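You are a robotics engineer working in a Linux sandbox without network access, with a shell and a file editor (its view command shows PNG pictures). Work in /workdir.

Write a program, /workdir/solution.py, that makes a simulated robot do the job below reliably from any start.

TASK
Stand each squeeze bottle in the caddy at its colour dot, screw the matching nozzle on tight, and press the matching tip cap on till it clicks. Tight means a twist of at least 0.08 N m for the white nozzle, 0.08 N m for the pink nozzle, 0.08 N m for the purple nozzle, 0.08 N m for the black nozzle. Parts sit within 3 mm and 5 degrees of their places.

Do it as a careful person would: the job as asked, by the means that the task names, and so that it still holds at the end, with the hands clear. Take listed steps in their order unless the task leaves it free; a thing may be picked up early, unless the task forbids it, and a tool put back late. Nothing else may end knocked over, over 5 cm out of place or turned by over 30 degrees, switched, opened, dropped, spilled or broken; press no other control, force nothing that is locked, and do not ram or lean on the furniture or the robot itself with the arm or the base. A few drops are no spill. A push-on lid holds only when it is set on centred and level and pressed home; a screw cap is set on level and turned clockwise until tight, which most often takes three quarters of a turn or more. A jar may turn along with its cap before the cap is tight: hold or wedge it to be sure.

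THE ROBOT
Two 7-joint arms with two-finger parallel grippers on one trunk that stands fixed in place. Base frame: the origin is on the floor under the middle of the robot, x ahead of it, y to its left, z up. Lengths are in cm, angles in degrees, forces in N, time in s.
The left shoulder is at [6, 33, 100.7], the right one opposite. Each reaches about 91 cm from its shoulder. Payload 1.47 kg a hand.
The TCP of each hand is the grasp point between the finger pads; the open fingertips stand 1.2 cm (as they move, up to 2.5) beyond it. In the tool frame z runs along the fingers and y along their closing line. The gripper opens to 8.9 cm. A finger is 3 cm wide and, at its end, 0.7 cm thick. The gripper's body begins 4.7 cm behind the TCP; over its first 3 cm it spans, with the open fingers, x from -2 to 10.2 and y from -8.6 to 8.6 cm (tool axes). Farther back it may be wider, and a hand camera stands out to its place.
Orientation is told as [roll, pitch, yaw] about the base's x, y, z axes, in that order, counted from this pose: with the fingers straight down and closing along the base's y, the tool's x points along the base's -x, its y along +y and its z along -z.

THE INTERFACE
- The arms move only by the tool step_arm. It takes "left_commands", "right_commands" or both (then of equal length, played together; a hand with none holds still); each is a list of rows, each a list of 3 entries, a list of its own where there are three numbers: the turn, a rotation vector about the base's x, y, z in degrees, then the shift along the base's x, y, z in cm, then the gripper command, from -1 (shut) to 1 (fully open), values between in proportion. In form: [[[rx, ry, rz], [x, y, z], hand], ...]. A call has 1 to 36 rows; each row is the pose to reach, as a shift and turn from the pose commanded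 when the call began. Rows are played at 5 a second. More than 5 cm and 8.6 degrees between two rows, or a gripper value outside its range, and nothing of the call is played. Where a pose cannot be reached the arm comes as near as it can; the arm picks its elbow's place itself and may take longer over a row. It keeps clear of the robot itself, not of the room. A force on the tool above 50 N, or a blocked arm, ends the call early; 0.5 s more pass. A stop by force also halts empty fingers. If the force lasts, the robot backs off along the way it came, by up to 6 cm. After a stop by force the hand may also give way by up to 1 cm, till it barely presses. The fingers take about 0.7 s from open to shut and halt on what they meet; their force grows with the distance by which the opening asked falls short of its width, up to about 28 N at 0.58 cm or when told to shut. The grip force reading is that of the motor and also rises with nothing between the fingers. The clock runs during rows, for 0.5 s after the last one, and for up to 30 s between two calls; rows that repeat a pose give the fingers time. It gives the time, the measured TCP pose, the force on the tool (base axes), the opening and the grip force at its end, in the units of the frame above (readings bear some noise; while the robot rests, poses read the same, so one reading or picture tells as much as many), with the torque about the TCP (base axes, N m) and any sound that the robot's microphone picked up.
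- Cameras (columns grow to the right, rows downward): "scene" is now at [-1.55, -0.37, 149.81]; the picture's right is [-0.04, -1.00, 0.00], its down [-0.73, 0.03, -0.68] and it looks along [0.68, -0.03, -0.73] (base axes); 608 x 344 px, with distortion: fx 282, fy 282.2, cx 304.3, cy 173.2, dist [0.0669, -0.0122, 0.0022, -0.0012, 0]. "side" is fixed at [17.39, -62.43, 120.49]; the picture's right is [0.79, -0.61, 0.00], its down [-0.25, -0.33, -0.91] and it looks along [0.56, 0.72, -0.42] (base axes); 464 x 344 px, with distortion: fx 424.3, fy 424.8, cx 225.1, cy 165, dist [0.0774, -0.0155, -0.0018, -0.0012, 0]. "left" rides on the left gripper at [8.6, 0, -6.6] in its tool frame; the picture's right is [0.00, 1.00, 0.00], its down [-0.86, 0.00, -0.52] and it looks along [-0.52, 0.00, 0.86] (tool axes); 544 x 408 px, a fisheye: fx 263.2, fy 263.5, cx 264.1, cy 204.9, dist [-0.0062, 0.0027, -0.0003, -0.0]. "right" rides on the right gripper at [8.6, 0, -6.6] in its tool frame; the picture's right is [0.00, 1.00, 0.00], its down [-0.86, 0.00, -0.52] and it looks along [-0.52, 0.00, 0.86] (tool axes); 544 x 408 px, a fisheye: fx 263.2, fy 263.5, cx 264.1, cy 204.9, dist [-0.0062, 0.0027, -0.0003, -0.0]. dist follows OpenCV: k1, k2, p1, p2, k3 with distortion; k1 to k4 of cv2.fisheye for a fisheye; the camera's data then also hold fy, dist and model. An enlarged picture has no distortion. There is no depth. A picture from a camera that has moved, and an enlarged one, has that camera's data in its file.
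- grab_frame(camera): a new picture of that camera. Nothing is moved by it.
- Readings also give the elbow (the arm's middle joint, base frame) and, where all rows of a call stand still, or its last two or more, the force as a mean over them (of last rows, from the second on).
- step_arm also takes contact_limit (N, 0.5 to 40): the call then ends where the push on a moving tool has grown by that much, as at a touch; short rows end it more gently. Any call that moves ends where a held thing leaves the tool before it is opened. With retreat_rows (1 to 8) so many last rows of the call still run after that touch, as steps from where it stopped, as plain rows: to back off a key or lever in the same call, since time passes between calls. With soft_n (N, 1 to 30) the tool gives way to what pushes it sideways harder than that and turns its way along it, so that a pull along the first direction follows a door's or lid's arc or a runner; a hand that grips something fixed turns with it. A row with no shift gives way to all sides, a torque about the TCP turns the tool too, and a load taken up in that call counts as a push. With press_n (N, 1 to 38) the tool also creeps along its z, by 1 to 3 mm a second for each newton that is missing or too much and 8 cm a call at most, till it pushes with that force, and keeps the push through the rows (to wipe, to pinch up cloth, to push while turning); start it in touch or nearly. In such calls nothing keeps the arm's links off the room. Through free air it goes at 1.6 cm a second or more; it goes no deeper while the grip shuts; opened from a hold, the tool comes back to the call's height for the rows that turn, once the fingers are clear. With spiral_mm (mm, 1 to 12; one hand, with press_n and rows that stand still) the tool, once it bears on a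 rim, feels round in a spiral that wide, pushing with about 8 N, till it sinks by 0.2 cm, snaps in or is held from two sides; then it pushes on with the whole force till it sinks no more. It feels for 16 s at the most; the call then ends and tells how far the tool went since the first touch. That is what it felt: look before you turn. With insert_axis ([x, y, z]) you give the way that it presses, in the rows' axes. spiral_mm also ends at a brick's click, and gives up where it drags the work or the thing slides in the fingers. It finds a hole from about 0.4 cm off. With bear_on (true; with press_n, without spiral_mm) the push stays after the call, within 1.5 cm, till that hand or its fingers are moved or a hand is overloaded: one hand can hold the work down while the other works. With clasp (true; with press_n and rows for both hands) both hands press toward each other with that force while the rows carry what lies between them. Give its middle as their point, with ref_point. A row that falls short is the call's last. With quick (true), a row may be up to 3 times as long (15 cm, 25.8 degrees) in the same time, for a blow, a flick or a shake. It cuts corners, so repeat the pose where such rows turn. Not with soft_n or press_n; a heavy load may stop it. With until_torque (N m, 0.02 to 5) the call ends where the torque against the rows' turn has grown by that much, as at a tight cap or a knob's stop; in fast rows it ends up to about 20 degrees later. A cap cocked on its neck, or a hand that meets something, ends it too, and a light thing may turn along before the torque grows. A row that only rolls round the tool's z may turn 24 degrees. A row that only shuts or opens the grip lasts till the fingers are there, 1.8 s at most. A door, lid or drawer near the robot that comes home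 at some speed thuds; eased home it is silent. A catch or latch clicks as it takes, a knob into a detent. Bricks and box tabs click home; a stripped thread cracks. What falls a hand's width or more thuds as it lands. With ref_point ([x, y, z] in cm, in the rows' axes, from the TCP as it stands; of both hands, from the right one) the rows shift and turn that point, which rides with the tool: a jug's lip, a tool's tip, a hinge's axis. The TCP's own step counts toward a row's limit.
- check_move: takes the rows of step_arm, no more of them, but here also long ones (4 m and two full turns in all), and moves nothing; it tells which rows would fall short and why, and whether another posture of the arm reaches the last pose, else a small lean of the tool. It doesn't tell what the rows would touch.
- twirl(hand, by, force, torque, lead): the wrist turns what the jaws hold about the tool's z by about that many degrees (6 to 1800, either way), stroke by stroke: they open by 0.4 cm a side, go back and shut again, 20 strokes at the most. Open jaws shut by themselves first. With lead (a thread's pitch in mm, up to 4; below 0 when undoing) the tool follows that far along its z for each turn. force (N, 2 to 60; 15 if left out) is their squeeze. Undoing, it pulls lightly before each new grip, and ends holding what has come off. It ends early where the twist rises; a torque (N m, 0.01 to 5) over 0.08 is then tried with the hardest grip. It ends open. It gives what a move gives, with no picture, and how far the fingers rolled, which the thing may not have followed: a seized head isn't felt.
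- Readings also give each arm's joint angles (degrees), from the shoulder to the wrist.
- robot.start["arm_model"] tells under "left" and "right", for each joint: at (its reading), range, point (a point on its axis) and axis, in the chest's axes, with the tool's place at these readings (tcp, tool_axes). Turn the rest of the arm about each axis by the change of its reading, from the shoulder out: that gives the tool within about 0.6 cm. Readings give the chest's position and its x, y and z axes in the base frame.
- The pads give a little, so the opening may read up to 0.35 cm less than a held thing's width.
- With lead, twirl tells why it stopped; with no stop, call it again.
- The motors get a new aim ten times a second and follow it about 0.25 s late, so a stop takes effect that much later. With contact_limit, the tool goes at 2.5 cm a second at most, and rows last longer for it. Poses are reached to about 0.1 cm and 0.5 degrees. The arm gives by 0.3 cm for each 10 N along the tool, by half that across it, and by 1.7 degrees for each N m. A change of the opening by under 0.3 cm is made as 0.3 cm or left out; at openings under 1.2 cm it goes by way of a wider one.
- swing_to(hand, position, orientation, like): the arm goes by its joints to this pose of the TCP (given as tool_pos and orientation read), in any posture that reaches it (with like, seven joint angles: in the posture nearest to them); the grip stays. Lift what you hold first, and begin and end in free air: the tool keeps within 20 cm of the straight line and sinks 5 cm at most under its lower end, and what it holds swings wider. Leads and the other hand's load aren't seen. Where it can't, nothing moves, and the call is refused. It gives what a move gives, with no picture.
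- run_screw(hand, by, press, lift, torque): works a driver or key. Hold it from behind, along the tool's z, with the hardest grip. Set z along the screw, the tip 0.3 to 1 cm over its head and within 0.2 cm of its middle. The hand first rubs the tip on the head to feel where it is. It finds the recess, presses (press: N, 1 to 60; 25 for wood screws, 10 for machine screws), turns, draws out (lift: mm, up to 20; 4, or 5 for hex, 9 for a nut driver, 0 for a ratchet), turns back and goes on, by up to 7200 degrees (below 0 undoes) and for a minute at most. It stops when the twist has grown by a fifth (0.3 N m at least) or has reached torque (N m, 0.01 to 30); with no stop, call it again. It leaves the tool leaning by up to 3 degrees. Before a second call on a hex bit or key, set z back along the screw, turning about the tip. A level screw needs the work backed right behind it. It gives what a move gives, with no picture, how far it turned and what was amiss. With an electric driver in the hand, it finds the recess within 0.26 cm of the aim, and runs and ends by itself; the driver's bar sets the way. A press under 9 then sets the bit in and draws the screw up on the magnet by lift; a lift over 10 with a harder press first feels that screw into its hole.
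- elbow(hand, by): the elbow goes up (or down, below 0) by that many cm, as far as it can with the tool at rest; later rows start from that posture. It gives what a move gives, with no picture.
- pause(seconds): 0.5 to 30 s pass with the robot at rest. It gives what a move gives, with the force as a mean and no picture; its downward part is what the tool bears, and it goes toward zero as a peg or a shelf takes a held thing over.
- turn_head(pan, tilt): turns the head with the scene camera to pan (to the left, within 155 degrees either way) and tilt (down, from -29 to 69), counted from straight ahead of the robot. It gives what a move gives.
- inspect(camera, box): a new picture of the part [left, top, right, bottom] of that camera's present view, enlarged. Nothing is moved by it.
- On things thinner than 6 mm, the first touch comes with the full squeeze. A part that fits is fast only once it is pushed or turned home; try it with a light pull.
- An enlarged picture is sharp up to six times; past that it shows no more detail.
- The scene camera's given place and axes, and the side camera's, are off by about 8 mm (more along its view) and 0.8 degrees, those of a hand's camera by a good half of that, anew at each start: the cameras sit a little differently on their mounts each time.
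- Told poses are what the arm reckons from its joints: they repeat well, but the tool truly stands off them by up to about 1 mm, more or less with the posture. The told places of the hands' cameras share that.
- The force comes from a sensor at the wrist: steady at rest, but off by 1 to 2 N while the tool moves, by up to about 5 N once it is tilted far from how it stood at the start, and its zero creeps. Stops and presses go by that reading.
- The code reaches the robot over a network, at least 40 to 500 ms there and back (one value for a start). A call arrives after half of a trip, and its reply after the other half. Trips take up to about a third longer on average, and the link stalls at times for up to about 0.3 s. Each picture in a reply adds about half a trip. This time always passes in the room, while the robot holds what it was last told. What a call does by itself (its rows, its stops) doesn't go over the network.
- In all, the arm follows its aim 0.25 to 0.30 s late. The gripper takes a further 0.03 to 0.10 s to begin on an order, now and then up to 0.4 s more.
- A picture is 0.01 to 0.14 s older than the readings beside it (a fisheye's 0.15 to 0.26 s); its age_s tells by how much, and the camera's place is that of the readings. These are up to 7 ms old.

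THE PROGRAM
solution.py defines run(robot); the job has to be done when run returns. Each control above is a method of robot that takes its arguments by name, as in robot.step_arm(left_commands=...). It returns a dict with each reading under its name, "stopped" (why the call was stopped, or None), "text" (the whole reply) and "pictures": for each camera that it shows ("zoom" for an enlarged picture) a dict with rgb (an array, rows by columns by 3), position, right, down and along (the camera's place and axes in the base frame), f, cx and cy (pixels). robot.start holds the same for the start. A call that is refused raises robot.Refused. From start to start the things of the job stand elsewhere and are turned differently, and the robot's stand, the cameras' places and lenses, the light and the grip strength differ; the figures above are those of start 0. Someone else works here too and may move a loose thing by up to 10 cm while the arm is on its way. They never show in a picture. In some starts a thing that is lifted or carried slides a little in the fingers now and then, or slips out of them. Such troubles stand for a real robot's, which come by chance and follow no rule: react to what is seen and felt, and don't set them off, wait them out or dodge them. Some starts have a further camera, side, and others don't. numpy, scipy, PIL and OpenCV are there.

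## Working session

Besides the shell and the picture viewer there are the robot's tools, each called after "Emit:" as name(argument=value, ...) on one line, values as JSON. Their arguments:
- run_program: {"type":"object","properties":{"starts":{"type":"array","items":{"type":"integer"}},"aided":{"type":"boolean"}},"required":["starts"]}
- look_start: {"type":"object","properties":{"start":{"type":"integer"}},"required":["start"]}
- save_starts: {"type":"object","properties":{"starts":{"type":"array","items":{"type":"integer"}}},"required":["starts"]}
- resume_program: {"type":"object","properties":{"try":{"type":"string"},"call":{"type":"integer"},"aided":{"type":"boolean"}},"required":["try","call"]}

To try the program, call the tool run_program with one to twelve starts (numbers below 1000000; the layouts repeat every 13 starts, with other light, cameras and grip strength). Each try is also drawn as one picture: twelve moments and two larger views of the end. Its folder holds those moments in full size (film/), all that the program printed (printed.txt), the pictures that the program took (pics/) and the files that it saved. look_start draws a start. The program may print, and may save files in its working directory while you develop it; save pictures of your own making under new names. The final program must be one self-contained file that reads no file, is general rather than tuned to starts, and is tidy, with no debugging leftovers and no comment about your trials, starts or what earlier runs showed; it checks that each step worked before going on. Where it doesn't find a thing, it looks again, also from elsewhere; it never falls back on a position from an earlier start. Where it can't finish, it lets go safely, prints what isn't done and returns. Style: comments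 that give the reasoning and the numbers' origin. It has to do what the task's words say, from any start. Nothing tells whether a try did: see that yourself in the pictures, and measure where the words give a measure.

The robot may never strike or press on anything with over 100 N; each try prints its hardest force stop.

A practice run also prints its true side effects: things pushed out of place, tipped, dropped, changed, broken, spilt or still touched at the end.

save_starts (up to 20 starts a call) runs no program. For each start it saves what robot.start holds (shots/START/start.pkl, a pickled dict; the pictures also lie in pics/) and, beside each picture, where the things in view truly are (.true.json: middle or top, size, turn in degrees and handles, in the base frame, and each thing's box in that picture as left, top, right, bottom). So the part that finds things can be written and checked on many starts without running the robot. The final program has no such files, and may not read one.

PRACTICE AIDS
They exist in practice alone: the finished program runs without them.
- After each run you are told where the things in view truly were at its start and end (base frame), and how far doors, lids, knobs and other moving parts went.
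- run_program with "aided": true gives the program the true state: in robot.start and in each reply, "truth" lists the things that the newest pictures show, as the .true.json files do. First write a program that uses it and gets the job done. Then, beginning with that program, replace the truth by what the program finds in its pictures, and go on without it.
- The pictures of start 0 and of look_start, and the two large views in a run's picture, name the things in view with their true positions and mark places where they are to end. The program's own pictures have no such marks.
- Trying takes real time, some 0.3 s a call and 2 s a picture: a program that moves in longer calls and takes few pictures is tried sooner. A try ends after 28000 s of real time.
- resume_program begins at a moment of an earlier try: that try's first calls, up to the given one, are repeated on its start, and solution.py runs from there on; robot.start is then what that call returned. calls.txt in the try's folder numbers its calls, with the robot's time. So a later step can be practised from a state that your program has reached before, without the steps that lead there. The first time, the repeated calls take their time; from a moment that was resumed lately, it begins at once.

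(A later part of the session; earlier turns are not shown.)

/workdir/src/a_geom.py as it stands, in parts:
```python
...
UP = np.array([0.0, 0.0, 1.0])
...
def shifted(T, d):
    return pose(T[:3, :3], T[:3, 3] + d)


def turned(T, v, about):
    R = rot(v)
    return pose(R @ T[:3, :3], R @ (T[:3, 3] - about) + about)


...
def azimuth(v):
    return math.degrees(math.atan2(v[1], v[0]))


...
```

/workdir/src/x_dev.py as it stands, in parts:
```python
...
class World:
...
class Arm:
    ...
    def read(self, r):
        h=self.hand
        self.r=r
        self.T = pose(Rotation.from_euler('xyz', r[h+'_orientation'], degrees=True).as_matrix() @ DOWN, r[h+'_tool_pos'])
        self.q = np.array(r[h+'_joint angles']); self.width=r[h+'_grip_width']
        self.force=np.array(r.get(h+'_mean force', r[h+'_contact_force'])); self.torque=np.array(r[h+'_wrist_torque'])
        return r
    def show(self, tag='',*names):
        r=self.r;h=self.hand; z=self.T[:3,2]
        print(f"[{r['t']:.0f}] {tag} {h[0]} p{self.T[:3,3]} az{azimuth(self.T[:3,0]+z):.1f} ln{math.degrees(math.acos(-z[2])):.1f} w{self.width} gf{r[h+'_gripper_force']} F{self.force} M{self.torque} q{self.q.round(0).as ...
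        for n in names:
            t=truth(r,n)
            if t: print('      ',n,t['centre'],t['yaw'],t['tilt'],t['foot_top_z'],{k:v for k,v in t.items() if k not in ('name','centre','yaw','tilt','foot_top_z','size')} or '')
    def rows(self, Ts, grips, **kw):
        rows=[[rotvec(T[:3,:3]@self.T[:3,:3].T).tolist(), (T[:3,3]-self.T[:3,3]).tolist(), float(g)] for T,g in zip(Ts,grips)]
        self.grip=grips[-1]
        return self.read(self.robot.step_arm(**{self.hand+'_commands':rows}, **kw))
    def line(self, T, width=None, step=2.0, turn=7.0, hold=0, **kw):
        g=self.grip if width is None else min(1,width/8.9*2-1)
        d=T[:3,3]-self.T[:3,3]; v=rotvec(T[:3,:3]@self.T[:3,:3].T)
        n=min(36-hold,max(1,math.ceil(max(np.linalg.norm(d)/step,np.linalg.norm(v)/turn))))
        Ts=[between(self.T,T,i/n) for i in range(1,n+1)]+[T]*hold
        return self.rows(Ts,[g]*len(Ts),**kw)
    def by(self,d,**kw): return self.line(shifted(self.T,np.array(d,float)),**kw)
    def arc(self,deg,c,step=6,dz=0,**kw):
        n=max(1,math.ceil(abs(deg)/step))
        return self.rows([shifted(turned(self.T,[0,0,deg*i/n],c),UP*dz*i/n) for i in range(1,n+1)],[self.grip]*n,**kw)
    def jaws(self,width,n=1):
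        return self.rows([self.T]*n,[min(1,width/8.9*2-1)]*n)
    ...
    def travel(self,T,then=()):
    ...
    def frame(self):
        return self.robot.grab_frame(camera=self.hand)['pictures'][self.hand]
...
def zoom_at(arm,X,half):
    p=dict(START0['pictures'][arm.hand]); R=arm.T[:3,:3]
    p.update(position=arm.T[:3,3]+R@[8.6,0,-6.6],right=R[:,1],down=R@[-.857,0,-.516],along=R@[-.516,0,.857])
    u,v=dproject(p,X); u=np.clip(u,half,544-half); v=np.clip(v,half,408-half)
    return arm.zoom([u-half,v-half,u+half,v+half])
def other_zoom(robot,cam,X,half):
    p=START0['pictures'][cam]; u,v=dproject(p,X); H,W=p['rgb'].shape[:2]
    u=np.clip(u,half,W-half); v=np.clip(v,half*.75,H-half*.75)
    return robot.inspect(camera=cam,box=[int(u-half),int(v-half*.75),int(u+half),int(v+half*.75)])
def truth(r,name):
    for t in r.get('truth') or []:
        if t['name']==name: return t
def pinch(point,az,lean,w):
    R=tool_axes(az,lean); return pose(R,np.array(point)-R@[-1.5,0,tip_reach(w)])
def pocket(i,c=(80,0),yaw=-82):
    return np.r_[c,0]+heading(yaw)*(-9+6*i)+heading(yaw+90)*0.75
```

View /workdir/v/a.png

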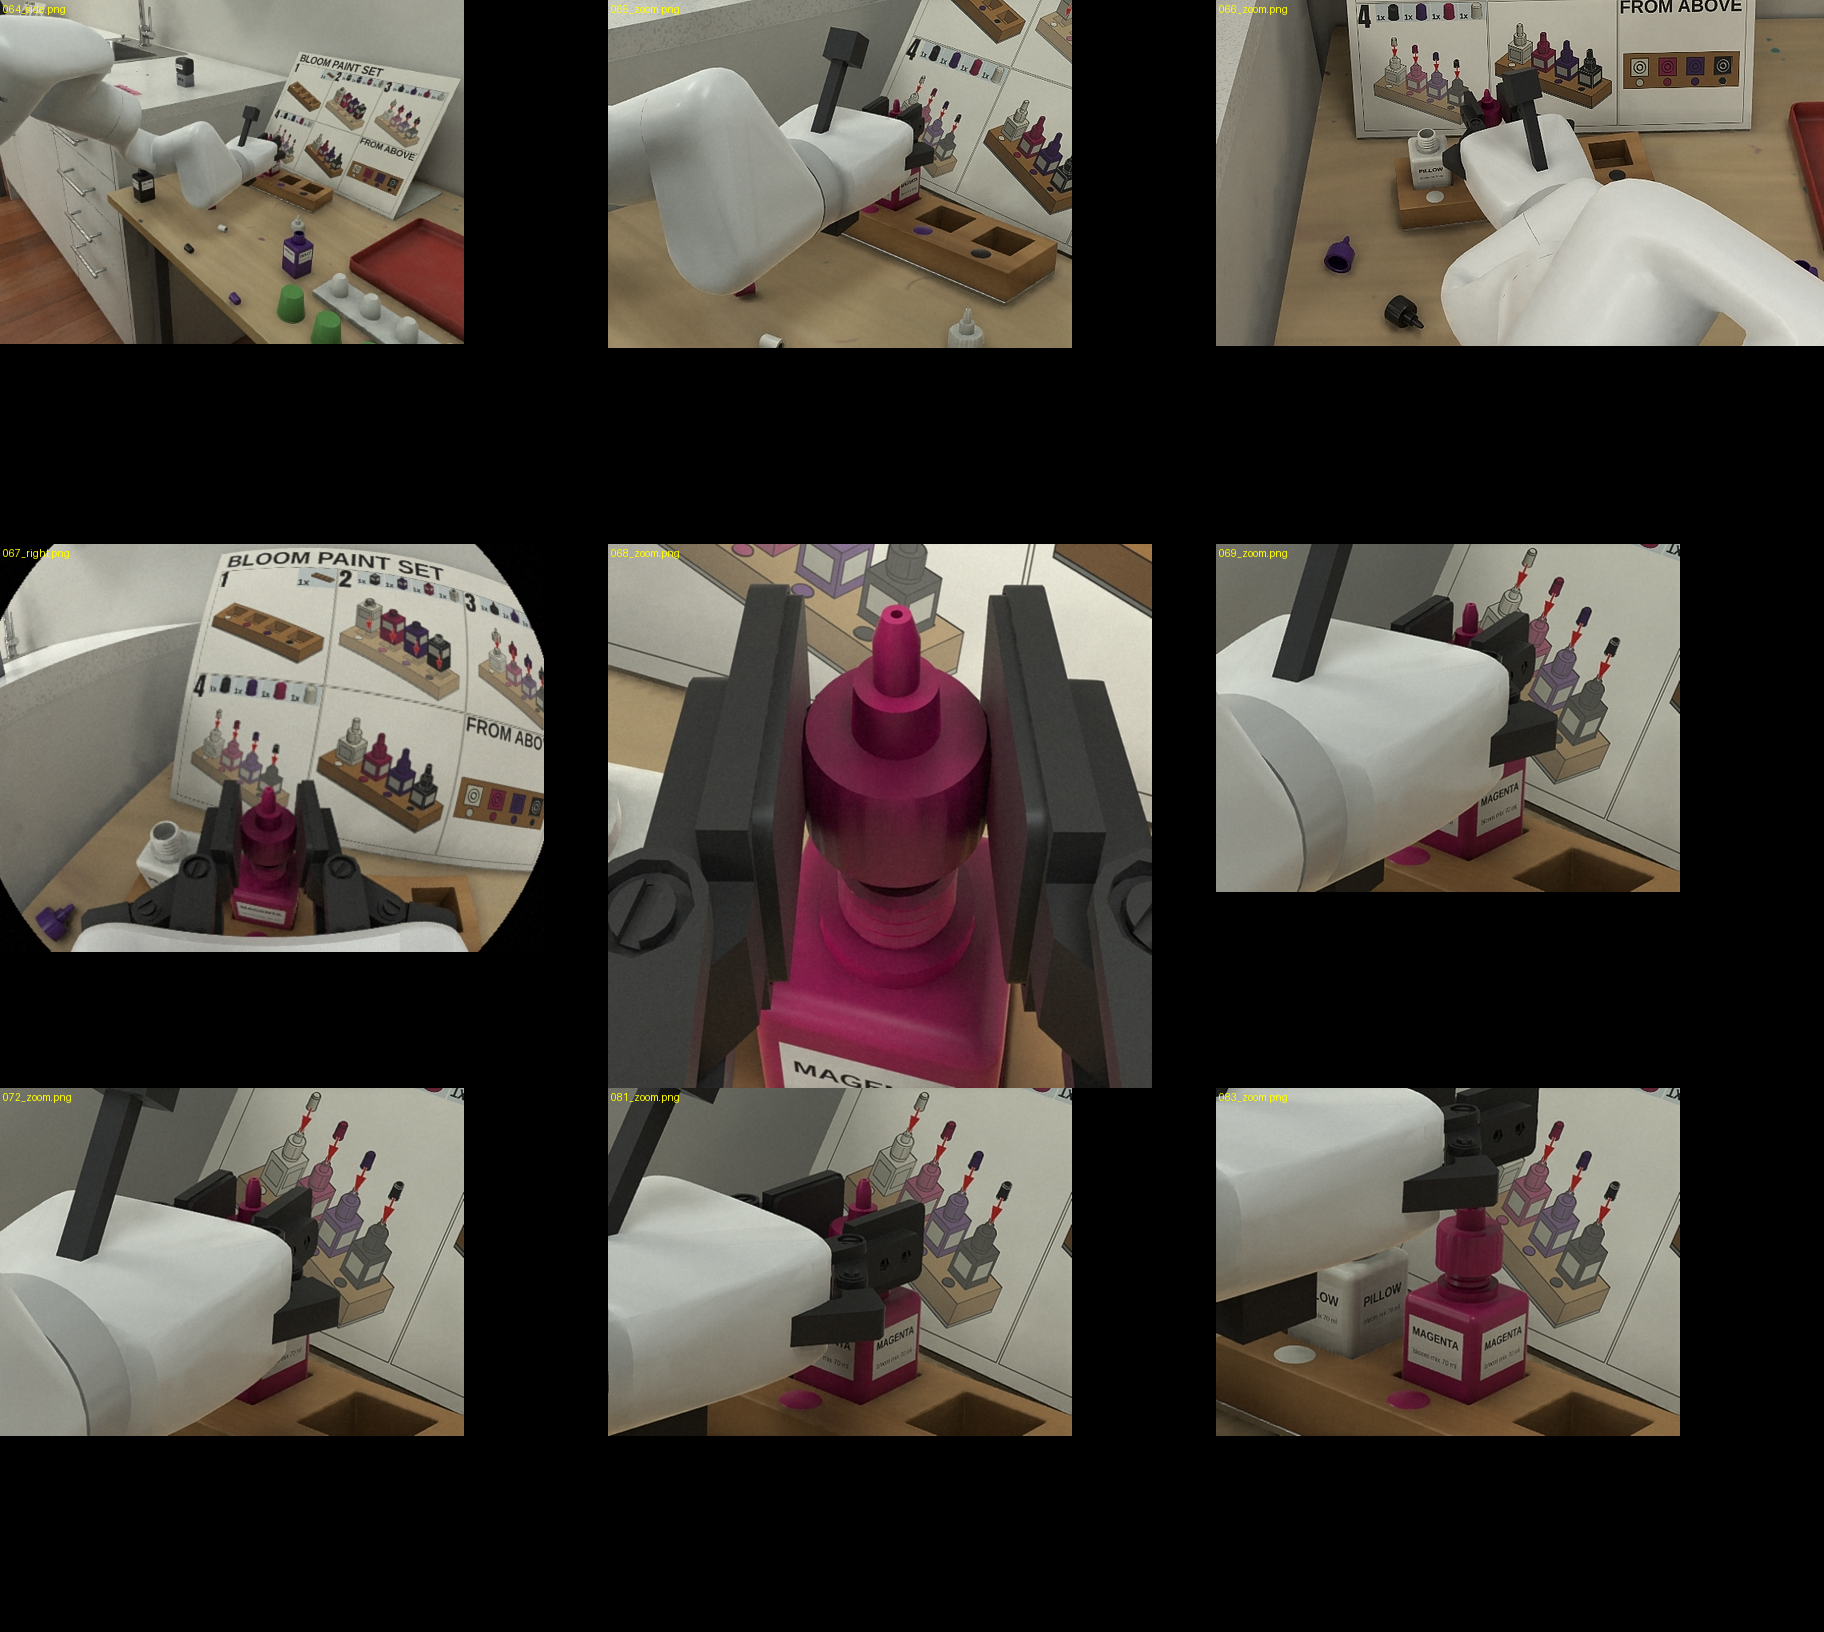

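```bash
cd /workdir
cat > e5.py <<'E'
def run(robot):
    W=World(); W.blocks['bottles']=(70,0,0,20,40,0,74)
    R=Arm(robot,'right',W); R.show('start')
    name='pink nozzle'; B='pink squeeze bottle'
    c=np.array([80.38,3.02,82.0])
    G=pinch(c+UP*0.1,45,50,2.56); E=turned(G,[0,0,-60],c)
    R.by([-3,0,5])
    R.travel(shifted(G,UP*5),[G,turned(G,[0,0,-30],c),E]); R.jaws(3.5)
    R.line(G,hold=1)
    for k in range(14):
        R.line(G); R.jaws(0); R.show('grip',name)
        r=R.arc(-60,c,step=5,dz=-0.05,until_torque=0.2); R.show(f'turn {k}',name,B,'bottle caddy')
        if r['stopped']: break
        R.jaws(3.5); 
        t=truth(R.r,name)
        if t: c[2]=t['foot_top_z'][0]
        R.arc(60,c,step=8)
        G=pinch(c+UP*0.1,45,50,2.56)
    R.frame(); zoom_at(R,c+UP,60); other_zoom(robot,'side',pocket(1)+UP*82,39)
E
cat src/a_geom.py src/b_arm.py src/x_dev.py e5.py > solution.py; tail -3 runs/007_start0/calls.txt
```

```text
66 82.1 s inspect
67 83.5 s step_arm
68 83.6 s inspect
```

Emit:
resume_program(try="007_start0", call=67, aided=true)

```text
start 0: the program ran to its end; ended at 224 s after 79 calls; force stops 0; side effects: none; picture: runs/008_start0/film.png
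truly, at the start (base frame, cm): bottle caddy middle [80.0, 0.0, 75.6], turned -82.0 degrees; white squeeze bottle middle [70.5, -9.7, 77.8], turned -172.0 degrees; pink squeeze bottle middle [70.6, -2.0, 77.8], turned -103.0 degrees; purple squeeze bottle middle [61.8, -23.6, 77.8], turned -7.0 degrees; black squeeze bottle middle [53.5, 14.8, 77.8], turned 90.0 degrees; white nozzle middle [71.0, -15.1, 75.7], turned 179.0 degrees; white tip cap middle [59.2, -6.5, 74.7], turned 108.0 degrees; pink nozzle middle [60.0, -11.7, 75.3], turned -81.0 degrees; pink tip cap middle [62.4, 1.7, 74.7], turned 167.0 degrees; purple nozzle middle [71.2, 17.2, 75.3], turned 170.0 degrees; purple tip cap middle [49.0, -23.2, 74.7], turned -96.0 degrees; black nozzle middle [62.6, 10.5, 75.3], turned 48.0 degrees; black tip cap middle [50.4, -8.1, 74.7], turned -90.0 degrees; green dosing cup middle [54.2, -29.8, 76.0], turned 180.0 degrees; green dosing cup middle [54.2, -36.4, 76.0], turned 180.0 degrees; green dosing cup middle [54.2, -43.0, 76.0], turned 180.0 degrees
truly, at the end (base frame, cm): bottle caddy middle [80.0, 0.0, 75.6], turned -82.0 degrees; white squeeze bottle middle [79.5, 9.1, 78.6], turned -172.0 degrees; pink squeeze bottle middle [80.4, 3.1, 78.6], turned -82.0 degrees; purple squeeze bottle middle [61.8, -23.6, 77.8], turned -7.0 degrees; black squeeze bottle middle [53.5, 14.8, 77.8], turned 90.0 degrees; white nozzle middle [71.0, -15.1, 75.7], turned 179.0 degrees; white tip cap middle [59.2, -6.5, 74.7], turned 108.0 degrees; pink nozzle middle [80.4, 3.1, 83.0], turned 65.0 degrees; pink tip cap middle [62.4, 1.7, 74.7], turned 167.0 degrees; purple nozzle middle [71.2, 17.2, 75.3], turned 170.0 degrees; purple tip cap middle [49.0, -23.2,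 74.7], turned -96.0 degrees; black nozzle middle [62.6, 10.5, 75.3], turned 48.0 degrees; black tip cap middle [50.4, -8.1, 74.7], turned -90.0 degrees; leaflet middle [98.2, -3.4, 87.3], turned -90.0 degrees; label card middle [62.0, 43.0, 91.1], turned -90.0 degrees; date stamp middle [80.0, 38.0, 94.8], turned -90.0 degrees
] M[-0.1   0.01 -0.1 ] q[ 28  58  -4  66  67  18 -76] 
       pink nozzle [80.4, 3.0, 83.3] 4.0 1 [81.5, 85.1] 
[182] turn 9 r p[79.4   3.21 84.25] az-15.1 ln49.8 w2.56 gf28.5 F[-0.8 -1.2  3.8] M[-0.28  0.08 -0.05] q[ 61  86 -73  53  43  37  45] 
       pink nozzle [80.3, 3.0, 83.2] -56.0 1 [81.4, 85.0] 
       pink squeeze bottle [80.3, 3.0, 78.6] -84.0 1 [74.8, 82.4] 
       bottle caddy [80.0, 0.0, 75.6] -82.0 0 [74.0, 77.2] 
[188] grip r p[79.67  2.4  84.36] az44.9 ln50.2 w2.53 gf28.7 F[-0.89  0.13  0.66] M[-0.08  0.   -0.1 ] q[ 27  58  -2  66  67  17 -77] 
       pink nozzle [80.4, 3.0, 83.2] -56.0 0 [81.5, 85.0] 
[191] turn 10 r p[79.45  3.28 84.33] az-15.1 ln50.2 w2.53 gf28.1 F[-0.1 -0.6  0.5] M[-0.15  0.01 -0.04] q[ 61  86 -73  53  43  37  45] 
       pink nozzle [80.4, 3.0, 83.2] -116.0 0 [81.4, 84.9] 
       pink squeeze bottle [80.3, 3.1, 78.6] -85.0 0 [74.8, 82.4] 
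       bottle caddy [80.0, 0.0, 75.6] -82.0 0 [74.0, 77.2] 
[197] grip r p[79.77  2.4  84.25] az45.0 ln49.8 w2.56 gf28.3 F[-0.81  0.25  1.  ] M[-0.03 -0.02 -0.08] q[ 28  59  -5  65  68  18 -76] 
       pink nozzle [80.5, 3.0, 83.2] -115.0 1 [81.4, 85.0] 
[200] turn 11 r p[79.47  3.21 84.24] az-14.5 ln50.1 w2.56 gf27.6 F[-0.2 -0.1  1.1] M[-0.07  0.07 -0.04] q[ 62  86 -73  53  43  36  44] 
       pink nozzle [80.3, 3.0, 83.1] -175.0 1 [81.4, 84.9] 
       pink squeeze bottle [80.3, 3.0, 78.6] -84.0 1 [74.8, 82.4] 
       bottle caddy [80.0, 0.0, 75.6] -82.0 0 [74.0, 77.2] 
[205] grip r p[79.65  2.29 84.2 ] az45.1 ln50.2 w2.56 gf27.6 F[-0.62  0.13  0.55] M[-0.07  0.01 -0.07] q[ 27  58  -2  66  68  17 -78] 
       pink nozzle [80.4, 3.0, 83.1] -175.0 1 [81.4, 84.9] 
[209] turn 12 r p[79.42  3.3  84.15] az-15.1 ln50.1 w2.56 gf28.2 F[-0.4 -1.2  0.8] M[-0.2   0.06 -0.06] q[ 62  87 -73  53  43  36  45] 
       pink nozzle [80.4, 3.1, 83.1] 125.0 1 [81.3, 84.8] 
       pink squeeze bottle [80.3, 3.1, 78.6] -82.0 1 [74.8, 82.4] 
       bottle caddy [80.0, 0.0, 75.6] -82.0 0 [74.0, 77.2] 
[216] grip r p[79.65  2.38 84.14] az45.0 ln49.8 w2.56 gf27.8 F[-0.61  0.1   0.4 ] M[-0.06 -0.01 -0.07] q[ 27  58  -3  66  67  18 -76] 
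       pink nozzle [80.4, 3.1, 83.1] 125.0 0 [81.3, 84.8] 
[219] turn 13 r p[79.45  3.31 84.1 ] az-14.9 ln49.9 w2.56 gf27.7 F[-0.4 -0.3  0.2] M[-0.08  0.08 -0.04] q[ 61  87 -73  53  44  36  45] 
       pink nozzle [80.4, 3.1, 83.0] 65.0 1 [81.3, 84.8] 
       pink squeeze bottle [80.4, 3.1, 78.6] -82.0 1 [74.8, 82.5] 
       bottle caddy [80.0, 0.0, 75.6] -82.0 0 [74.0, 77.2]
```

```bash
cd /workdir; grep -A1 turn runs/008_start0/printed.txt | cut -c1-130 | grep -v '^--' | head -20; cat > e5.py <<'E'
def run(robot):
    W=World(); W.blocks['bottles']=(70,0,0,20,40,0,74)
    R=Arm(robot,'right',W); R.show('start')
    name='pink nozzle'; B='pink squeeze bottle'
    c=np.array([80.38,3.05,81.3])
    G=pinch(c+UP*0.2,45,50,2.56); E=turned(G,[0,0,-60],c)
    for k in range(6):
        R.line(G); R.jaws(0); R.show('grip',name)
        r=R.arc(-60,c,step=5,dz=-0.05,until_torque=0.12); R.show(f'turn {k}',name,B,'bottle caddy')
        if r['stopped']: break
        R.jaws(3.5); 
        t=truth(R.r,name)
        if t: c[2]=t['foot_top_z'][0]
        R.arc(60,c,step=8)
        G=pinch(c+UP*0.2,45,50,2.56)
    for i in range(3):
        R.read(robot.pause(seconds=0.5)); R.show('pause')
    R.frame(); zoom_at(R,c+UP,60); other_zoom(robot,'side',pocket(1)+UP*82,39)
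E
cat src/a_geom.py src/b_arm.py src/x_dev.py e5.py > solution.py; tail -4 runs/008_start0/calls.txt
```

```text
[99] turn 0 r p[79.43  3.3  84.89] az-14.7 ln50.2 w2.56 gf28.5 F[-0.4 -0.8  3.2] M[-0.07  0.03 -0.03] q[ 62  85 -71  54  40  36  4
       pink nozzle [80.3, 3.1, 83.7] 124.0 0 [81.9, 85.4] 
[109] turn 1 r p[79.39  3.24 84.81] az-15.1 ln50.0 w2.56 gf27.8 F[-0.3 -1.2  3.2] M[-0.21  0.07 -0.04] q[ 61  85 -72  53  40  37  
       pink nozzle [80.3, 3.0, 83.6] 64.0 1 [81.9, 85.4] 
[118] turn 2 r p[79.46  3.26 84.67] az-15.2 ln50.2 w2.56 gf28.1 F[-0.1 -1.3  1.1] M[-0.28  0.02 -0.07] q[ 61  86 -72  53  41  36  
       pink nozzle [80.3, 3.0, 83.6] 4.0 0 [81.8, 85.3] 
[127] turn 3 r p[79.44  3.29 84.56] az-14.6 ln49.9 w2.53 gf28.2 F[-0.8  0.2  0.5] M[-0.09  0.1  -0.05] q[ 61  85 -72  54  41  36  
       pink nozzle [80.3, 3.1, 83.5] -56.0 0 [81.8, 85.3] 
[135] turn 4 r p[79.46  3.35 84.54] az-15.3 ln50.0 w2.53 gf27.5 F[ 0.  -1.   0.8] M[-0.21  0.06 -0.07] q[ 61  86 -73  52  42  37  
       pink nozzle [80.4, 3.1, 83.5] -116.0 0 [81.7, 85.2] 
[144] turn 5 r p[79.45  3.32 84.43] az-15.3 ln50.0 w2.56 gf27.9 F[-0.5 -0.8  1. ] M[-0.18  0.05 -0.06] q[ 61  86 -73  52  42  37  
       pink nozzle [80.4, 3.1, 83.4] -177.0 1 [81.7, 85.2] 
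[153] turn 6 r p[79.48  3.31 84.48] az-14.7 ln49.9 w2.53 gf27.9 F[-1.8 -1.   1.5] M[-0.18  0.16 -0.05] q[ 61  86 -72  53  43  36  
       pink nozzle [80.4, 3.1, 83.4] 123.0 1 [81.6, 85.1] 
[164] turn 7 r p[79.47  3.19 84.56] az-15.2 ln50.2 w2.56 gf27.7 F[-0.3  0.1  1. ] M[-0.1   0.03 -0.05] q[ 61  86 -73  53  42  37  
       pink nozzle [80.4, 2.9, 83.3] 64.0 1 [81.6, 85.1] 
[173] turn 8 r p[79.39  3.21 84.39] az-14.9 ln50.0 w2.56 gf27.9 F[-1.5 -0.7  2.6] M[-0.17  0.15 -0.05] q[ 62  86 -73  53  43  36  
       pink nozzle [80.3, 3.0, 83.3] 4.0 1 [81.5, 85.0] 
[182] turn 9 r p[79.4   3.21 84.25] az-15.1 ln49.8 w2.56 gf28.5 F[-0.8 -1.2  3.8] M[-0.28  0.08 -0.05] q[ 61  86 -73  53  43  37  
       pink nozzle [80.3, 3.0, 83.2] -56.0 1 [81.4, 85.0] 
143 223.2 s step_arm
144 223.3 s grab_frame
145 223.5 s inspect
146 223.7 s inspect
```

Emit:
resume_program(try="008_start0", call=143, aided=true)

```text
start 0: the program ran to its end; ended at 233 s after 9 calls; force stops 0; side effects: ps pink nozzle is still touched; picture: runs/009_start0/film.png
truly, at the start (base frame, cm): bottle caddy middle [80.0, 0.0, 75.6], turned -82.0 degrees; white squeeze bottle middle [70.5, -9.7, 77.8], turned -172.0 degrees; pink squeeze bottle middle [70.6, -2.0, 77.8], turned -103.0 degrees; purple squeeze bottle middle [61.8, -23.6, 77.8], turned -7.0 degrees; black squeeze bottle middle [53.5, 14.8, 77.8], turned 90.0 degrees; white nozzle middle [71.0, -15.1, 75.7], turned 179.0 degrees; white tip cap middle [59.2, -6.5, 74.7], turned 108.0 degrees; pink nozzle middle [60.0, -11.7, 75.3], turned -81.0 degrees; pink tip cap middle [62.4, 1.7, 74.7], turned 167.0 degrees; purple nozzle middle [71.2, 17.2, 75.3], turned 170.0 degrees; purple tip cap middle [49.0, -23.2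, 74.7], turned -96.0 degrees; black nozzle middle [62.6, 10.5, 75.3], turned 48.0 degrees; black tip cap middle [50.4, -8.1, 74.7], turned -90.0 degrees; green dosing cup middle [54.2, -29.8, 76.0], turned 180.0 degrees; green dosing cup middle [54.2, -36.4, 76.0], turned 180.0 degrees; green dosing cup middle [54.2, -43.0, 76.0], turned 180.0 degrees
truly, at the end (base frame, cm): bottle caddy middle [80.0, 0.0, 75.6], turned -82.0 degrees; white squeeze bottle middle [79.5, 9.1, 78.6], turned -172.0 degrees; pink squeeze bottle middle [80.4, 3.0, 78.7], turned -81.0 degrees; purple squeeze bottle middle [61.8, -23.6, 77.8], turned -7.0 degrees; black squeeze bottle middle [53.5, 14.8, 77.8], turned 90.0 degrees; white nozzle middle [71.0, -15.1, 75.7], turned 179.0 degrees; white tip cap middle [59.2, -6.5, 74.7], turned 108.0 degrees; pink nozzle middle [80.4, 2.9, 83.0], turned 33.0 degrees; pink tip cap middle [62.4, 1.7, 74.7], turned 167.0 degrees; purple nozzle middle [71.2, 17.2, 75.3], turned 170.0 degrees; purple tip cap middle [49.0, -23.2, 74.7], turned -96.0 degrees; black nozzle middle [62.6, 10.5, 75.3], turned 48.0 degrees; black tip cap middle [50.4, -8.1, 74.7], turned -90.0 degrees; leaflet middle [98.2, -3.4, 87.3], turned -90.0 degrees; label card middle [62.0, 43.0, 91.1], turned -90.0 degrees; date stamp middle [80.0, 38.0, 94.8], turned -90.0 degrees
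[223] start r p[79.62  2.49 84.05] az44.8 ln50.2 w3.47 gf0.1 F[-0.6  0.1  0.3] M[-0.06  0.   -0.09] q[ 27  59  -2  66  68  17 -77] 
[226] grip r p[79.73  2.31 84.4 ] az45.4 ln49.9 w2.56 gf27.8 F[-0.7   0.31  0.64] M[-0.05  0.02 -0.07] q[ 27  58  -3  66  67  18 -76] 
       pink nozzle [80.5, 3.0, 83.1] 64.0 1 [81.3, 84.8] 
[228] turn 0 r p[79.44  2.62 84.41] az14.0 ln49.5 w2.56 gf28.2 F[-1.1 -0.4  2.2] M[-0.22  0.09 -0.1 ] q[ 53  67 -38  68  58   9 -18] ['stopped in row 8 (right hand): the torque grew by the amount asked; the commanded pose is now the measured one']
       pink nozzle [80.4, 2.9, 83.0] 32.0 2 [81.2, 84.8] 
       pink squeeze bottle [80.4, 3.0, 78.7] -81.0 2 [74.8, 82.5] 
       bottle caddy [80.0, 0.0, 75.6] -82.0 0 [74.0, 77.2] 
[230] pause r p[79.44  2.62 84.41] az14.2 ln49.5 w2.56 gf27.5 F[-0.42  0.35  1.14] M[-0.11  0.04 -0.08] q[ 53  67 -38  68  58   9 -18] 
[231] pause r p[79.44  2.63 84.41] az14.2 ln49.5 w2.56 gf28.3 F[-0.33  0.1   0.72] M[-0.14  0.03 -0.09] q[ 53  67 -38  68  58   9 -18] 
[232] pause r p[79.45  2.63 84.41] az14.2 ln49.5 w2.56 gf28.0 F[-0.3   0.06  0.61] M[-0.11  0.05 -0.06] q[ 53  67 -38  68  58   9 -18]
```

```bash
cd /workdir; cat > e5.py <<'E'
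def run(robot):
    W=World(); W.blocks['bottles']=(70,0,0,20,40,0,74)
    R=Arm(robot,'right',W); R.show('start')
    name='pink nozzle'; B='pink squeeze bottle'
    c=np.array([80.38,3.0,81.3])
    def sh(tag):
        ts=[truth(R.r,n) for n in (name,B,'bottle caddy')]
        print(tag,f"az{azimuth(R.T[:3,0]):.1f} F{R.force} M{R.torque}",[(t['centre'],t['yaw'],t['tilt']) for t in ts if t],[l[:100] for l in R.r['text'].split('\n') if not l.startswith(('left_','right_','chest','head','t:','right joints','left joints','stops so'))])
    for rep in range(3):
        for k in range(9 if rep==0 else 14):
            r=R.rows([turned(R.T,[0,0,-3],c)]*3,[-1]*3); sh(f'step {k}')
        R.jaws(3.5); sh('open')
        R.line(pinch(c+UP*0.2,45,50,2.56)); R.jaws(0); sh('grip')
E
cat src/a_geom.py src/b_arm.py src/x_dev.py e5.py > solution.py; tail -8 runs/009_start0/calls.txt
```

```text
145 225.9 s step_arm
146 228.5 s step_arm
147 229.7 s pause
148 230.8 s pause
149 231.9 s pause
150 232.0 s grab_frame
151 232.2 s inspect
152 232.4 s inspect
```

Emit:
resume_program(try="009_start0", call=149, aided=true)

```text
start 0: the program ran to its end; ended at 295 s after 46 calls; force stops 0; side effects: ps pink nozzle is still touched; picture: runs/010_start0/film.png
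truly, at the start (base frame, cm): bottle caddy middle [80.0, 0.0, 75.6], turned -82.0 degrees; white squeeze bottle middle [70.5, -9.7, 77.8], turned -172.0 degrees; pink squeeze bottle middle [70.6, -2.0, 77.8], turned -103.0 degrees; purple squeeze bottle middle [61.8, -23.6, 77.8], turned -7.0 degrees; black squeeze bottle middle [53.5, 14.8, 77.8], turned 90.0 degrees; white nozzle middle [71.0, -15.1, 75.7], turned 179.0 degrees; white tip cap middle [59.2, -6.5, 74.7], turned 108.0 degrees; pink nozzle middle [60.0, -11.7, 75.3], turned -81.0 degrees; pink tip cap middle [62.4, 1.7, 74.7], turned 167.0 degrees; purple nozzle middle [71.2, 17.2, 75.3], turned 170.0 degrees; purple tip cap middle [49.0, -23.2, 74.7], turned -96.0 degrees; black nozzle middle [62.6, 10.5, 75.3], turned 48.0 degrees; black tip cap middle [50.4, -8.1, 74.7], turned -90.0 degrees; green dosing cup middle [54.2, -29.8, 76.0], turned 180.0 degrees; green dosing cup middle [54.2, -36.4, 76.0], turned 180.0 degrees; green dosing cup middle [54.2, -43.0, 76.0], turned 180.0 degrees
truly, at the end (base frame, cm): bottle caddy middle [80.0, 0.0, 75.6], turned -82.0 degrees; white squeeze bottle middle [79.5, 9.1, 78.6], turned -173.0 degrees; pink squeeze bottle middle [80.4, 3.0, 78.6], turned -85.0 degrees; purple squeeze bottle middle [61.8, -23.6, 77.8], turned -7.0 degrees; black squeeze bottle middle [53.5, 14.8, 77.8], turned 90.0 degrees; white nozzle middle [71.0, -15.1, 75.7], turned 179.0 degrees; white tip cap middle [59.2, -6.5, 74.7], turned 108.0 degrees; pink nozzle middle [80.4, 3.0, 83.0], turned 18.0 degrees; pink tip cap middle [62.4, 1.7, 74.7], turned 167.0 degrees; purple nozzle middle [71.2, 17.2, 75.3], turned 170.0 degrees; purple tip cap middle [49.0, -23.2,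 74.7], turned -96.0 degrees; black nozzle middle [62.6, 10.5, 75.3], turned 48.0 degrees; black tip cap middle [50.4, -8.1, 74.7], turned -90.0 degrees; leaflet middle [98.2, -3.4, 87.3], turned -90.0 degrees; label card middle [62.0, 43.0, 91.1], turned -90.0 degrees; date stamp middle [80.0, 38.0, 94.8], turned -90.0 degrees
], 18.0, 1), ([80.4, 3.0, 78.6], -85.0, 1), ([80.0, 0.0, 75.6], -82.0, 0)] []
step 0 az42.8 F[-0.71 -0.03  0.53] M[-0.07  0.07  0.16] [([80.3, 3.0, 83.0], 17.0, 0), ([80.3, 3.0, 78.6], -85.0, 0), ([80.0, 0.0, 75.6], -82.0, 0)] []
step 1 az39.3 F[-1.1  -0.11  0.5 ] M[-0.07  0.11  0.04] [([80.3, 3.0, 83.0], 18.0, 0), ([80.3, 3.0, 78.6], -85.0, 0), ([80.0, 0.0, 75.6], -82.0, 0)] []
step 2 az36.4 F[-2.37 -0.23  0.45] M[-0.01  0.19  0.05] [([80.4, 3.1, 83.0], 18.0, 0), ([80.4, 3.1, 78.6], -85.0, 1), ([80.0, 0.0, 75.6], -82.0, 0)] []
step 3 az33.6 F[-2.25 -0.65  0.46] M[-0.09  0.09  0.17] [([80.4, 3.1, 83.0], 18.0, 1), ([80.4, 3.1, 78.6], -85.0, 1), ([80.0, 0.0, 75.6], -82.0, 0)] []
step 4 az30.9 F[-1.72 -0.97  0.5 ] M[-0.06  0.06  0.33] [([80.4, 3.1, 83.0], 17.0, 0), ([80.4, 3.1, 78.6], -85.0, 0), ([80.0, 0.0, 75.6], -82.0, 0)] []
step 5 az27.9 F[-0.92 -0.92  0.67] M[-0.12  0.04  0.34] [([80.4, 3.1, 83.0], 17.0, 0), ([80.4, 3.0, 78.6], -85.0, 0), ([80.0, 0.0, 75.6], -82.0, 0)] []
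step 6 az25.1 F[-0.49 -1.19  0.5 ] M[-0.09  0.03  0.31] [([80.4, 3.1, 83.0], 17.0, 0), ([80.3, 3.1, 78.6], -85.0, 0), ([80.0, 0.0, 75.6], -82.0, 0)] []
step 7 az21.8 F[ 2.45 -0.56  0.58] M[-0.05  0.02  0.28] [([80.3, 3.1, 83.0], 17.0, 0), ([80.3, 3.0, 78.6], -85.0, 0), ([80.0, 0.0, 75.6], -82.0, 0)] []
step 8 az18.8 F[ 2.42 -0.43  0.53] M[-0.04  0.02  0.28] [([80.3, 3.1, 83.0], 17.0, 0), ([80.3, 3.0, 78.6], -85.0, 0), ([80.0, 0.0, 75.6], -82.0, 0)] []
step 9 az15.7 F[ 3.07 -0.09  0.45] M[-0.07 -0.04  0.21] [([80.3, 3.0, 83.0], 17.0, 1), ([80.3, 3.0, 78.6], -85.0, 1), ([80.0, 0.0, 75.6], -82.0, 0)] []
step 10 az12.9 F[4.31 0.42 0.44] M[-0.12 -0.11  0.19] [([80.2, 3.0, 83.0], 18.0, 1), ([80.3, 3.0, 78.6], -85.0, 1), ([80.0, 0.0, 75.6], -82.0, 0)] []
step 11 az9.7 F[ 2.56 -0.06  0.35] M[-0.1  -0.04  0.08] [([80.2, 3.0, 83.0], 18.0, 1), ([80.3, 3.0, 78.6], -85.0, 1), ([80.0, 0.0, 75.6], -82.0, 0)] []
step 12 az6.8 F[ 1.15 -0.61  0.46] M[-0.09  0.09  0.08] [([80.2, 3.1, 83.0], 18.0, 1), ([80.3, 3.1, 78.6], -85.0, 1), ([80.0, 0.0, 75.6], -82.0, 0)] []
step 13 az3.9 F[ 0.56 -0.58  0.59] M[-0.07  0.12  0.11] [([80.3, 3.1, 83.0], 18.0, 1), ([80.3, 3.0, 78.6], -85.0, 1), ([80.0, 0.0, 75.6], -82.0, 0)] []
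open az3.5 F[0.16 0.   0.31] M[-0.06  0.04 -0.05] [([80.3, 3.0, 83.0], 18.0, 0), ([80.3, 3.0, 78.6], -85.0, 0), ([80.0, 0.0, 75.6], -82.0, 0)] []
grip az44.6 F[-1.34 -0.17  0.59] M[-0.06  0.12 -0.01] [([80.4, 3.0, 83.0], 18.0, 0), ([80.4, 3.0, 78.6], -85.0, 0), ([80.0, 0.0, 75.6], -82.0, 0)] []
```

```bash
cd /workdir; cut -c1-250 runs/010_start0/printed.txt
```

```text
[232] start r p[79.46  2.64 84.38] az14.2 ln49.5 w2.56 gf28.2 F[-0.3   0.06  0.61] M[-0.11  0.05 -0.06] q[ 53  67 -38  68  58   9 -18] 
step 0 az11.1 F[-0.14  0.04  0.65] M[-0.12  0.03 -0.05] [([80.5, 2.9, 83.0], 29.0, 2), ([80.4, 3.0, 78.7], -84.0, 2), ([80.0, 0.0, 75.6], -82.0, 0)] []
step 1 az8.6 F[-0.19  0.12  0.52] M[-0.19  0.03  0.03] [([80.4, 2.9, 83.0], 27.0, 2), ([80.4, 3.0, 78.7], -84.0, 2), ([80.0, 0.0, 75.6], -82.0, 0)] []
step 2 az5.5 F[-0.3   0.08  0.51] M[-0.26  0.04  0.06] [([80.4, 2.9, 83.0], 24.0, 2), ([80.4, 3.0, 78.7], -85.0, 1), ([80.0, 0.0, 75.6], -82.0, 0)] []
step 3 az2.9 F[-0.12  0.1   0.62] M[-0.15  0.07  0.07] [([80.4, 2.9, 83.0], 21.0, 1), ([80.4, 3.0, 78.6], -85.0, 1), ([80.0, 0.0, 75.6], -82.0, 0)] []
step 4 az-0.0 F[-0.52  0.32  0.34] M[-0.19  0.06  0.15] [([80.4, 2.9, 83.0], 18.0, 1), ([80.4, 3.0, 78.6], -85.0, 1), ([80.0, 0.0, 75.6], -82.0, 0)] []
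step 5 az-3.0 F[-0.64  0.37  0.36] M[-0.17  0.06  0.26] [([80.4, 3.0, 83.0], 18.0, 1), ([80.3, 3.0, 78.6], -85.0, 1), ([80.0, 0.0, 75.6], -82.0, 0)] []
step 6 az-6.2 F[-0.49  1.42  0.38] M[-0.08  0.04  0.26] [([80.3, 3.0, 83.0], 17.0, 0), ([80.3, 3.0, 78.6], -85.0, 0), ([80.0, 0.0, 75.6], -82.0, 0)] []
step 7 az-9.1 F[-0.22  2.6   0.23] M[-0.04  0.07  0.22] [([80.3, 3.0, 83.0], 18.0, 0), ([80.3, 3.0, 78.6], -85.0, 0), ([80.0, 0.0, 75.6], -82.0, 0)] []
step 8 az-12.7 F[0.9  2.04 0.22] M[-0.02 -0.02  0.17] [([80.3, 3.0, 83.0], 18.0, 0), ([80.3, 3.0, 78.6], -85.0, 0), ([80.0, 0.0, 75.6], -82.0, 0)] []
open az-13.3 F[0.31 1.02 0.12] M[-0.07  0.01 -0.05] [([80.3, 3.1, 83.0], 18.0, 0), ([80.3, 3.1, 78.6], -85.0, 0), ([80.0, 0.0, 75.6], -82.0, 0)] []
grip az45.4 F[-0.73  0.43  0.56] M[-0.09  0.02 -0.08] [([80.5, 3.0, 83.0], 19.0, 1), ([80.4, 3.0, 78.6], -84.0, 1), ([80.0, 0.0, 75.6], -82.0, 0)] []
step 0 az43.0 F[-2.09  0.22  0.46] M[-0.09  0.03  0.12] [([80.4, 3.0, 83.0], 18.0, 1), ([80.4, 3.0, 78.6], -85.0, 1), ([80.0, 0.0, 75.6], -82.0, 0)] []
step 1 az39.5 F[-2.68  0.2   0.48] M[-0.09  0.13  0.03] [([80.4, 3.1, 83.0], 18.0, 0), ([80.3, 3.1, 78.6], -85.0, 0), ([80.0, 0.0, 75.6], -82.0, 0)] []
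step 2 az36.3 F[-1.51  0.52  0.39] M[-0.08  0.06  0.01] [([80.4, 3.1, 83.0], 18.0, 0), ([80.3, 3.0, 78.6], -85.0, 0), ([80.0, 0.0, 75.6], -82.0, 0)] []
step 3 az33.6 F[-2.47 -0.32  0.32] M[-0.09  0.04  0.19] [([80.4, 3.1, 83.0], 18.0, 1), ([80.4, 3.1, 78.6], -85.0, 1), ([80.0, 0.0, 75.6], -82.0, 0)] []
step 4 az30.8 F[-3.11  0.15  0.45] M[-0.07  0.06  0.39] [([80.4, 3.1, 83.0], 17.0, 1), ([80.4, 3.1, 78.6], -85.0, 1), ([80.0, 0.0, 75.6], -82.0, 0)] []
step 5 az27.6 F[-0.94  0.65  0.37] M[-0.07  0.    0.26] [([80.4, 3.0, 83.0], 17.0, 0), ([80.3, 3.1, 78.6], -85.0, 0), ([80.0, 0.0, 75.6], -82.0, 0)] []
step 6 az24.7 F[-0.77  1.94  0.34] M[-0.04  0.07  0.33] [([80.4, 3.0, 83.0], 17.0, 0), ([80.3, 3.0, 78.6], -85.0, 0), ([80.0, 0.0, 75.6], -82.0, 0)] []
step 7 az21.4 F[0.2  2.53 0.46] M[-0.02  0.06  0.28] [([80.3, 3.0, 83.0], 17.0, 0), ([80.3, 3.0, 78.6], -85.0, 0), ([80.0, 0.0, 75.6], -82.0, 0)] []
step 8 az18.9 F[1.38 2.73 0.48] M[0.   0.04 0.28] [([80.3, 3.0, 83.0], 17.0, 0), ([80.3, 3.0, 78.6], -85.0, 0), ([80.0, 0.0, 75.6], -82.0, 0)] []
step 9 az15.6 F[1.22 2.87 0.47] M[0.01 0.06 0.16] [([80.3, 3.0, 83.0], 18.0, 1), ([80.3, 3.0, 78.6], -85.0, 1), ([80.0, 0.0, 75.6], -82.0, 0)] []
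step 10 az12.5 F[0.16 2.67 0.34] M[0.07 0.08 0.1 ] [([80.3, 3.0, 83.0], 18.0, 1), ([80.3, 3.0, 78.6], -85.0, 1), ([80.0, 0.0, 75.6], -82.0, 0)] []
step 11 az9.4 F[-0.75  2.61  0.38] M[0.01 0.09 0.06] [([80.3, 3.0, 83.0], 18.0, 0), ([80.3, 3.0, 78.6], -85.0, 0), ([80.0, 0.0, 75.6], -82.0, 0)] []
step 12 az6.4 F[-0.88  2.66  0.38] M[0.05 0.1  0.04] [([80.4, 3.0, 83.0], 18.0, 0), ([80.3, 3.0, 78.6], -85.0, 0), ([80.0, 0.0, 75.6], -82.0, 0)] []
step 13 az3.6 F[-1.9   2.58  0.4 ] M[0.04 0.09 0.26] [([80.4, 3.0, 83.0], 17.0, 0), ([80.4, 3.0, 78.6], -85.0, 0), ([80.0, 0.0, 75.6], -82.0, 0)] []
open az3.1 F[-0.08  0.47  0.32] M[-0.07  0.09 -0.06] [([80.3, 3.0, 83.0], 18.0, 0), ([80.3, 3.0, 78.6], -85.0, 0), ([80.0, 0.0, 75.6], -82.0, 0)] []
grip az45.3 F[-0.46  0.06  0.37] M[-0.06  0.01 -0.05] [([80.4, 3.0, 83.0], 18.0, 1), ([80.4, 3.0, 78.6], -85.0, 1), ([80.0, 0.0, 75.6], -82.0, 0)] []
step 0 az42.8 F[-0.71 -0.03  0.53] M[-0.07  0.07  0.16] [([80.3, 3.0, 83.0], 17.0, 0), ([80.3, 3.0, 78.6], -85.0, 0), ([80.0, 0.0, 75.6], -82.0, 0)] []
step 1 az39.3 F[-1.1  -0.11  0.5 ] M[-0.07  0.11  0.04] [([80.3, 3.0, 83.0], 18.0, 0), ([80.3, 3.0, 78.6], -85.0, 0), ([80.0, 0.0, 75.6], -82.0, 0)] []
step 2 az36.4 F[-2.37 -0.23  0.45] M[-0.01  0.19  0.05] [([80.4, 3.1, 83.0], 18.0, 0), ([80.4, 3.1, 78.6], -85.0, 1), ([80.0, 0.0, 75.6], -82.0, 0)] []
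step 3 az33.6 F[-2.25 -0.65  0.46] M[-0.09  0.09  0.17] [([80.4, 3.1, 83.0], 18.0, 1), ([80.4, 3.1, 78.6], -85.0, 1), ([80.0, 0.0, 75.6], -82.0, 0)] []
step 4 az30.9 F[-1.72 -0.97  0.5 ] M[-0.06  0.06  0.33] [([80.4, 3.1, 83.0], 17.0, 0), ([80.4, 3.1, 78.6], -85.0, 0), ([80.0, 0.0, 75.6], -82.0, 0)] []
step 5 az27.9 F[-0.92 -0.92  0.67] M[-0.12  0.04  0.34] [([80.4, 3.1, 83.0], 17.0, 0), ([80.4, 3.0, 78.6], -85.0, 0), ([80.0, 0.0, 75.6], -82.0, 0)] []
step 6 az25.1 F[-0.49 -1.19  0.5 ] M[-0.09  0.03  0.31] [([80.4, 3.1, 83.0], 17.0, 0), ([80.3, 3.1, 78.6], -85.0, 0), ([80.0, 0.0, 75.6], -82.0, 0)] []
step 7 az21.8 F[ 2.45 -0.56  0.58] M[-0.05  0.02  0.28] [([80.3, 3.1, 83.0], 17.0, 0), ([80.3, 3.0, 78.6], -85.0, 0), ([80.0, 0.0, 75.6], -82.0, 0)] []
step 8 az18.8 F[ 2.42 -0.43  0.53] M[-0.04  0.02  0.28] [([80.3, 3.1, 83.0], 17.0, 0), ([80.3, 3.0, 78.6], -85.0, 0), ([80.0, 0.0, 75.6], -82.0, 0)] []
step 9 az15.7 F[ 3.07 -0.09  0.45] M[-0.07 -0.04  0.21] [([80.3, 3.0, 83.0], 17.0, 1), ([80.3, 3.0, 78.6], -85.0, 1), ([80.0, 0.0, 75.6], -82.0, 0)] []
step 10 az12.9 F[4.31 0.42 0.44] M[-0.12 -0.11  0.19] [([80.2, 3.0, 83.0], 18.0, 1), ([80.3, 3.0, 78.6], -85.0, 1), ([80.0, 0.0, 75.6], -82.0, 0)] []
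step 11 az9.7 F[ 2.56 -0.06  0.35] M[-0.1  -0.04  0.08] [([80.2, 3.0, 83.0], 18.0, 1), ([80.3, 3.0, 78.6], -85.0, 1), ([80.0, 0.0, 75.6], -82.0, 0)] []
step 12 az6.8 F[ 1.15 -0.61  0.46] M[-0.09  0.09  0.08] [([80.2, 3.1, 83.0], 18.0, 1), ([80.3, 3.1, 78.6], -85.0, 1), ([80.0, 0.0, 75.6], -82.0, 0)] []
step 13 az3.9 F[ 0.56 -0.58  0.59] M[-0.07  0.12  0.11] [([80.3, 3.1, 83.0], 18.0, 1), ([80.3, 3.0, 78.6], -85.0, 1), ([80.0, 0.0, 75.6], -82.0, 0)] []
open az3.5 F[0.16 0.   0.31] M[-0.06  0.04 -0.05] [([80.3, 3.0, 83.0], 18.0, 0), ([80.3, 3.0, 78.6], -85.0, 0), ([80.0, 0.0, 75.6], -82.0, 0)] []
grip az44.6 F[-1.34 -0.17  0.59] M[-0.06  0.12 -0.01] [([80.4, 3.0, 83.0], 18.0, 0), ([80.4, 3.0, 78.6], -85.0, 0), ([80.0, 0.0, 75.6], -82.0, 0)] []
```

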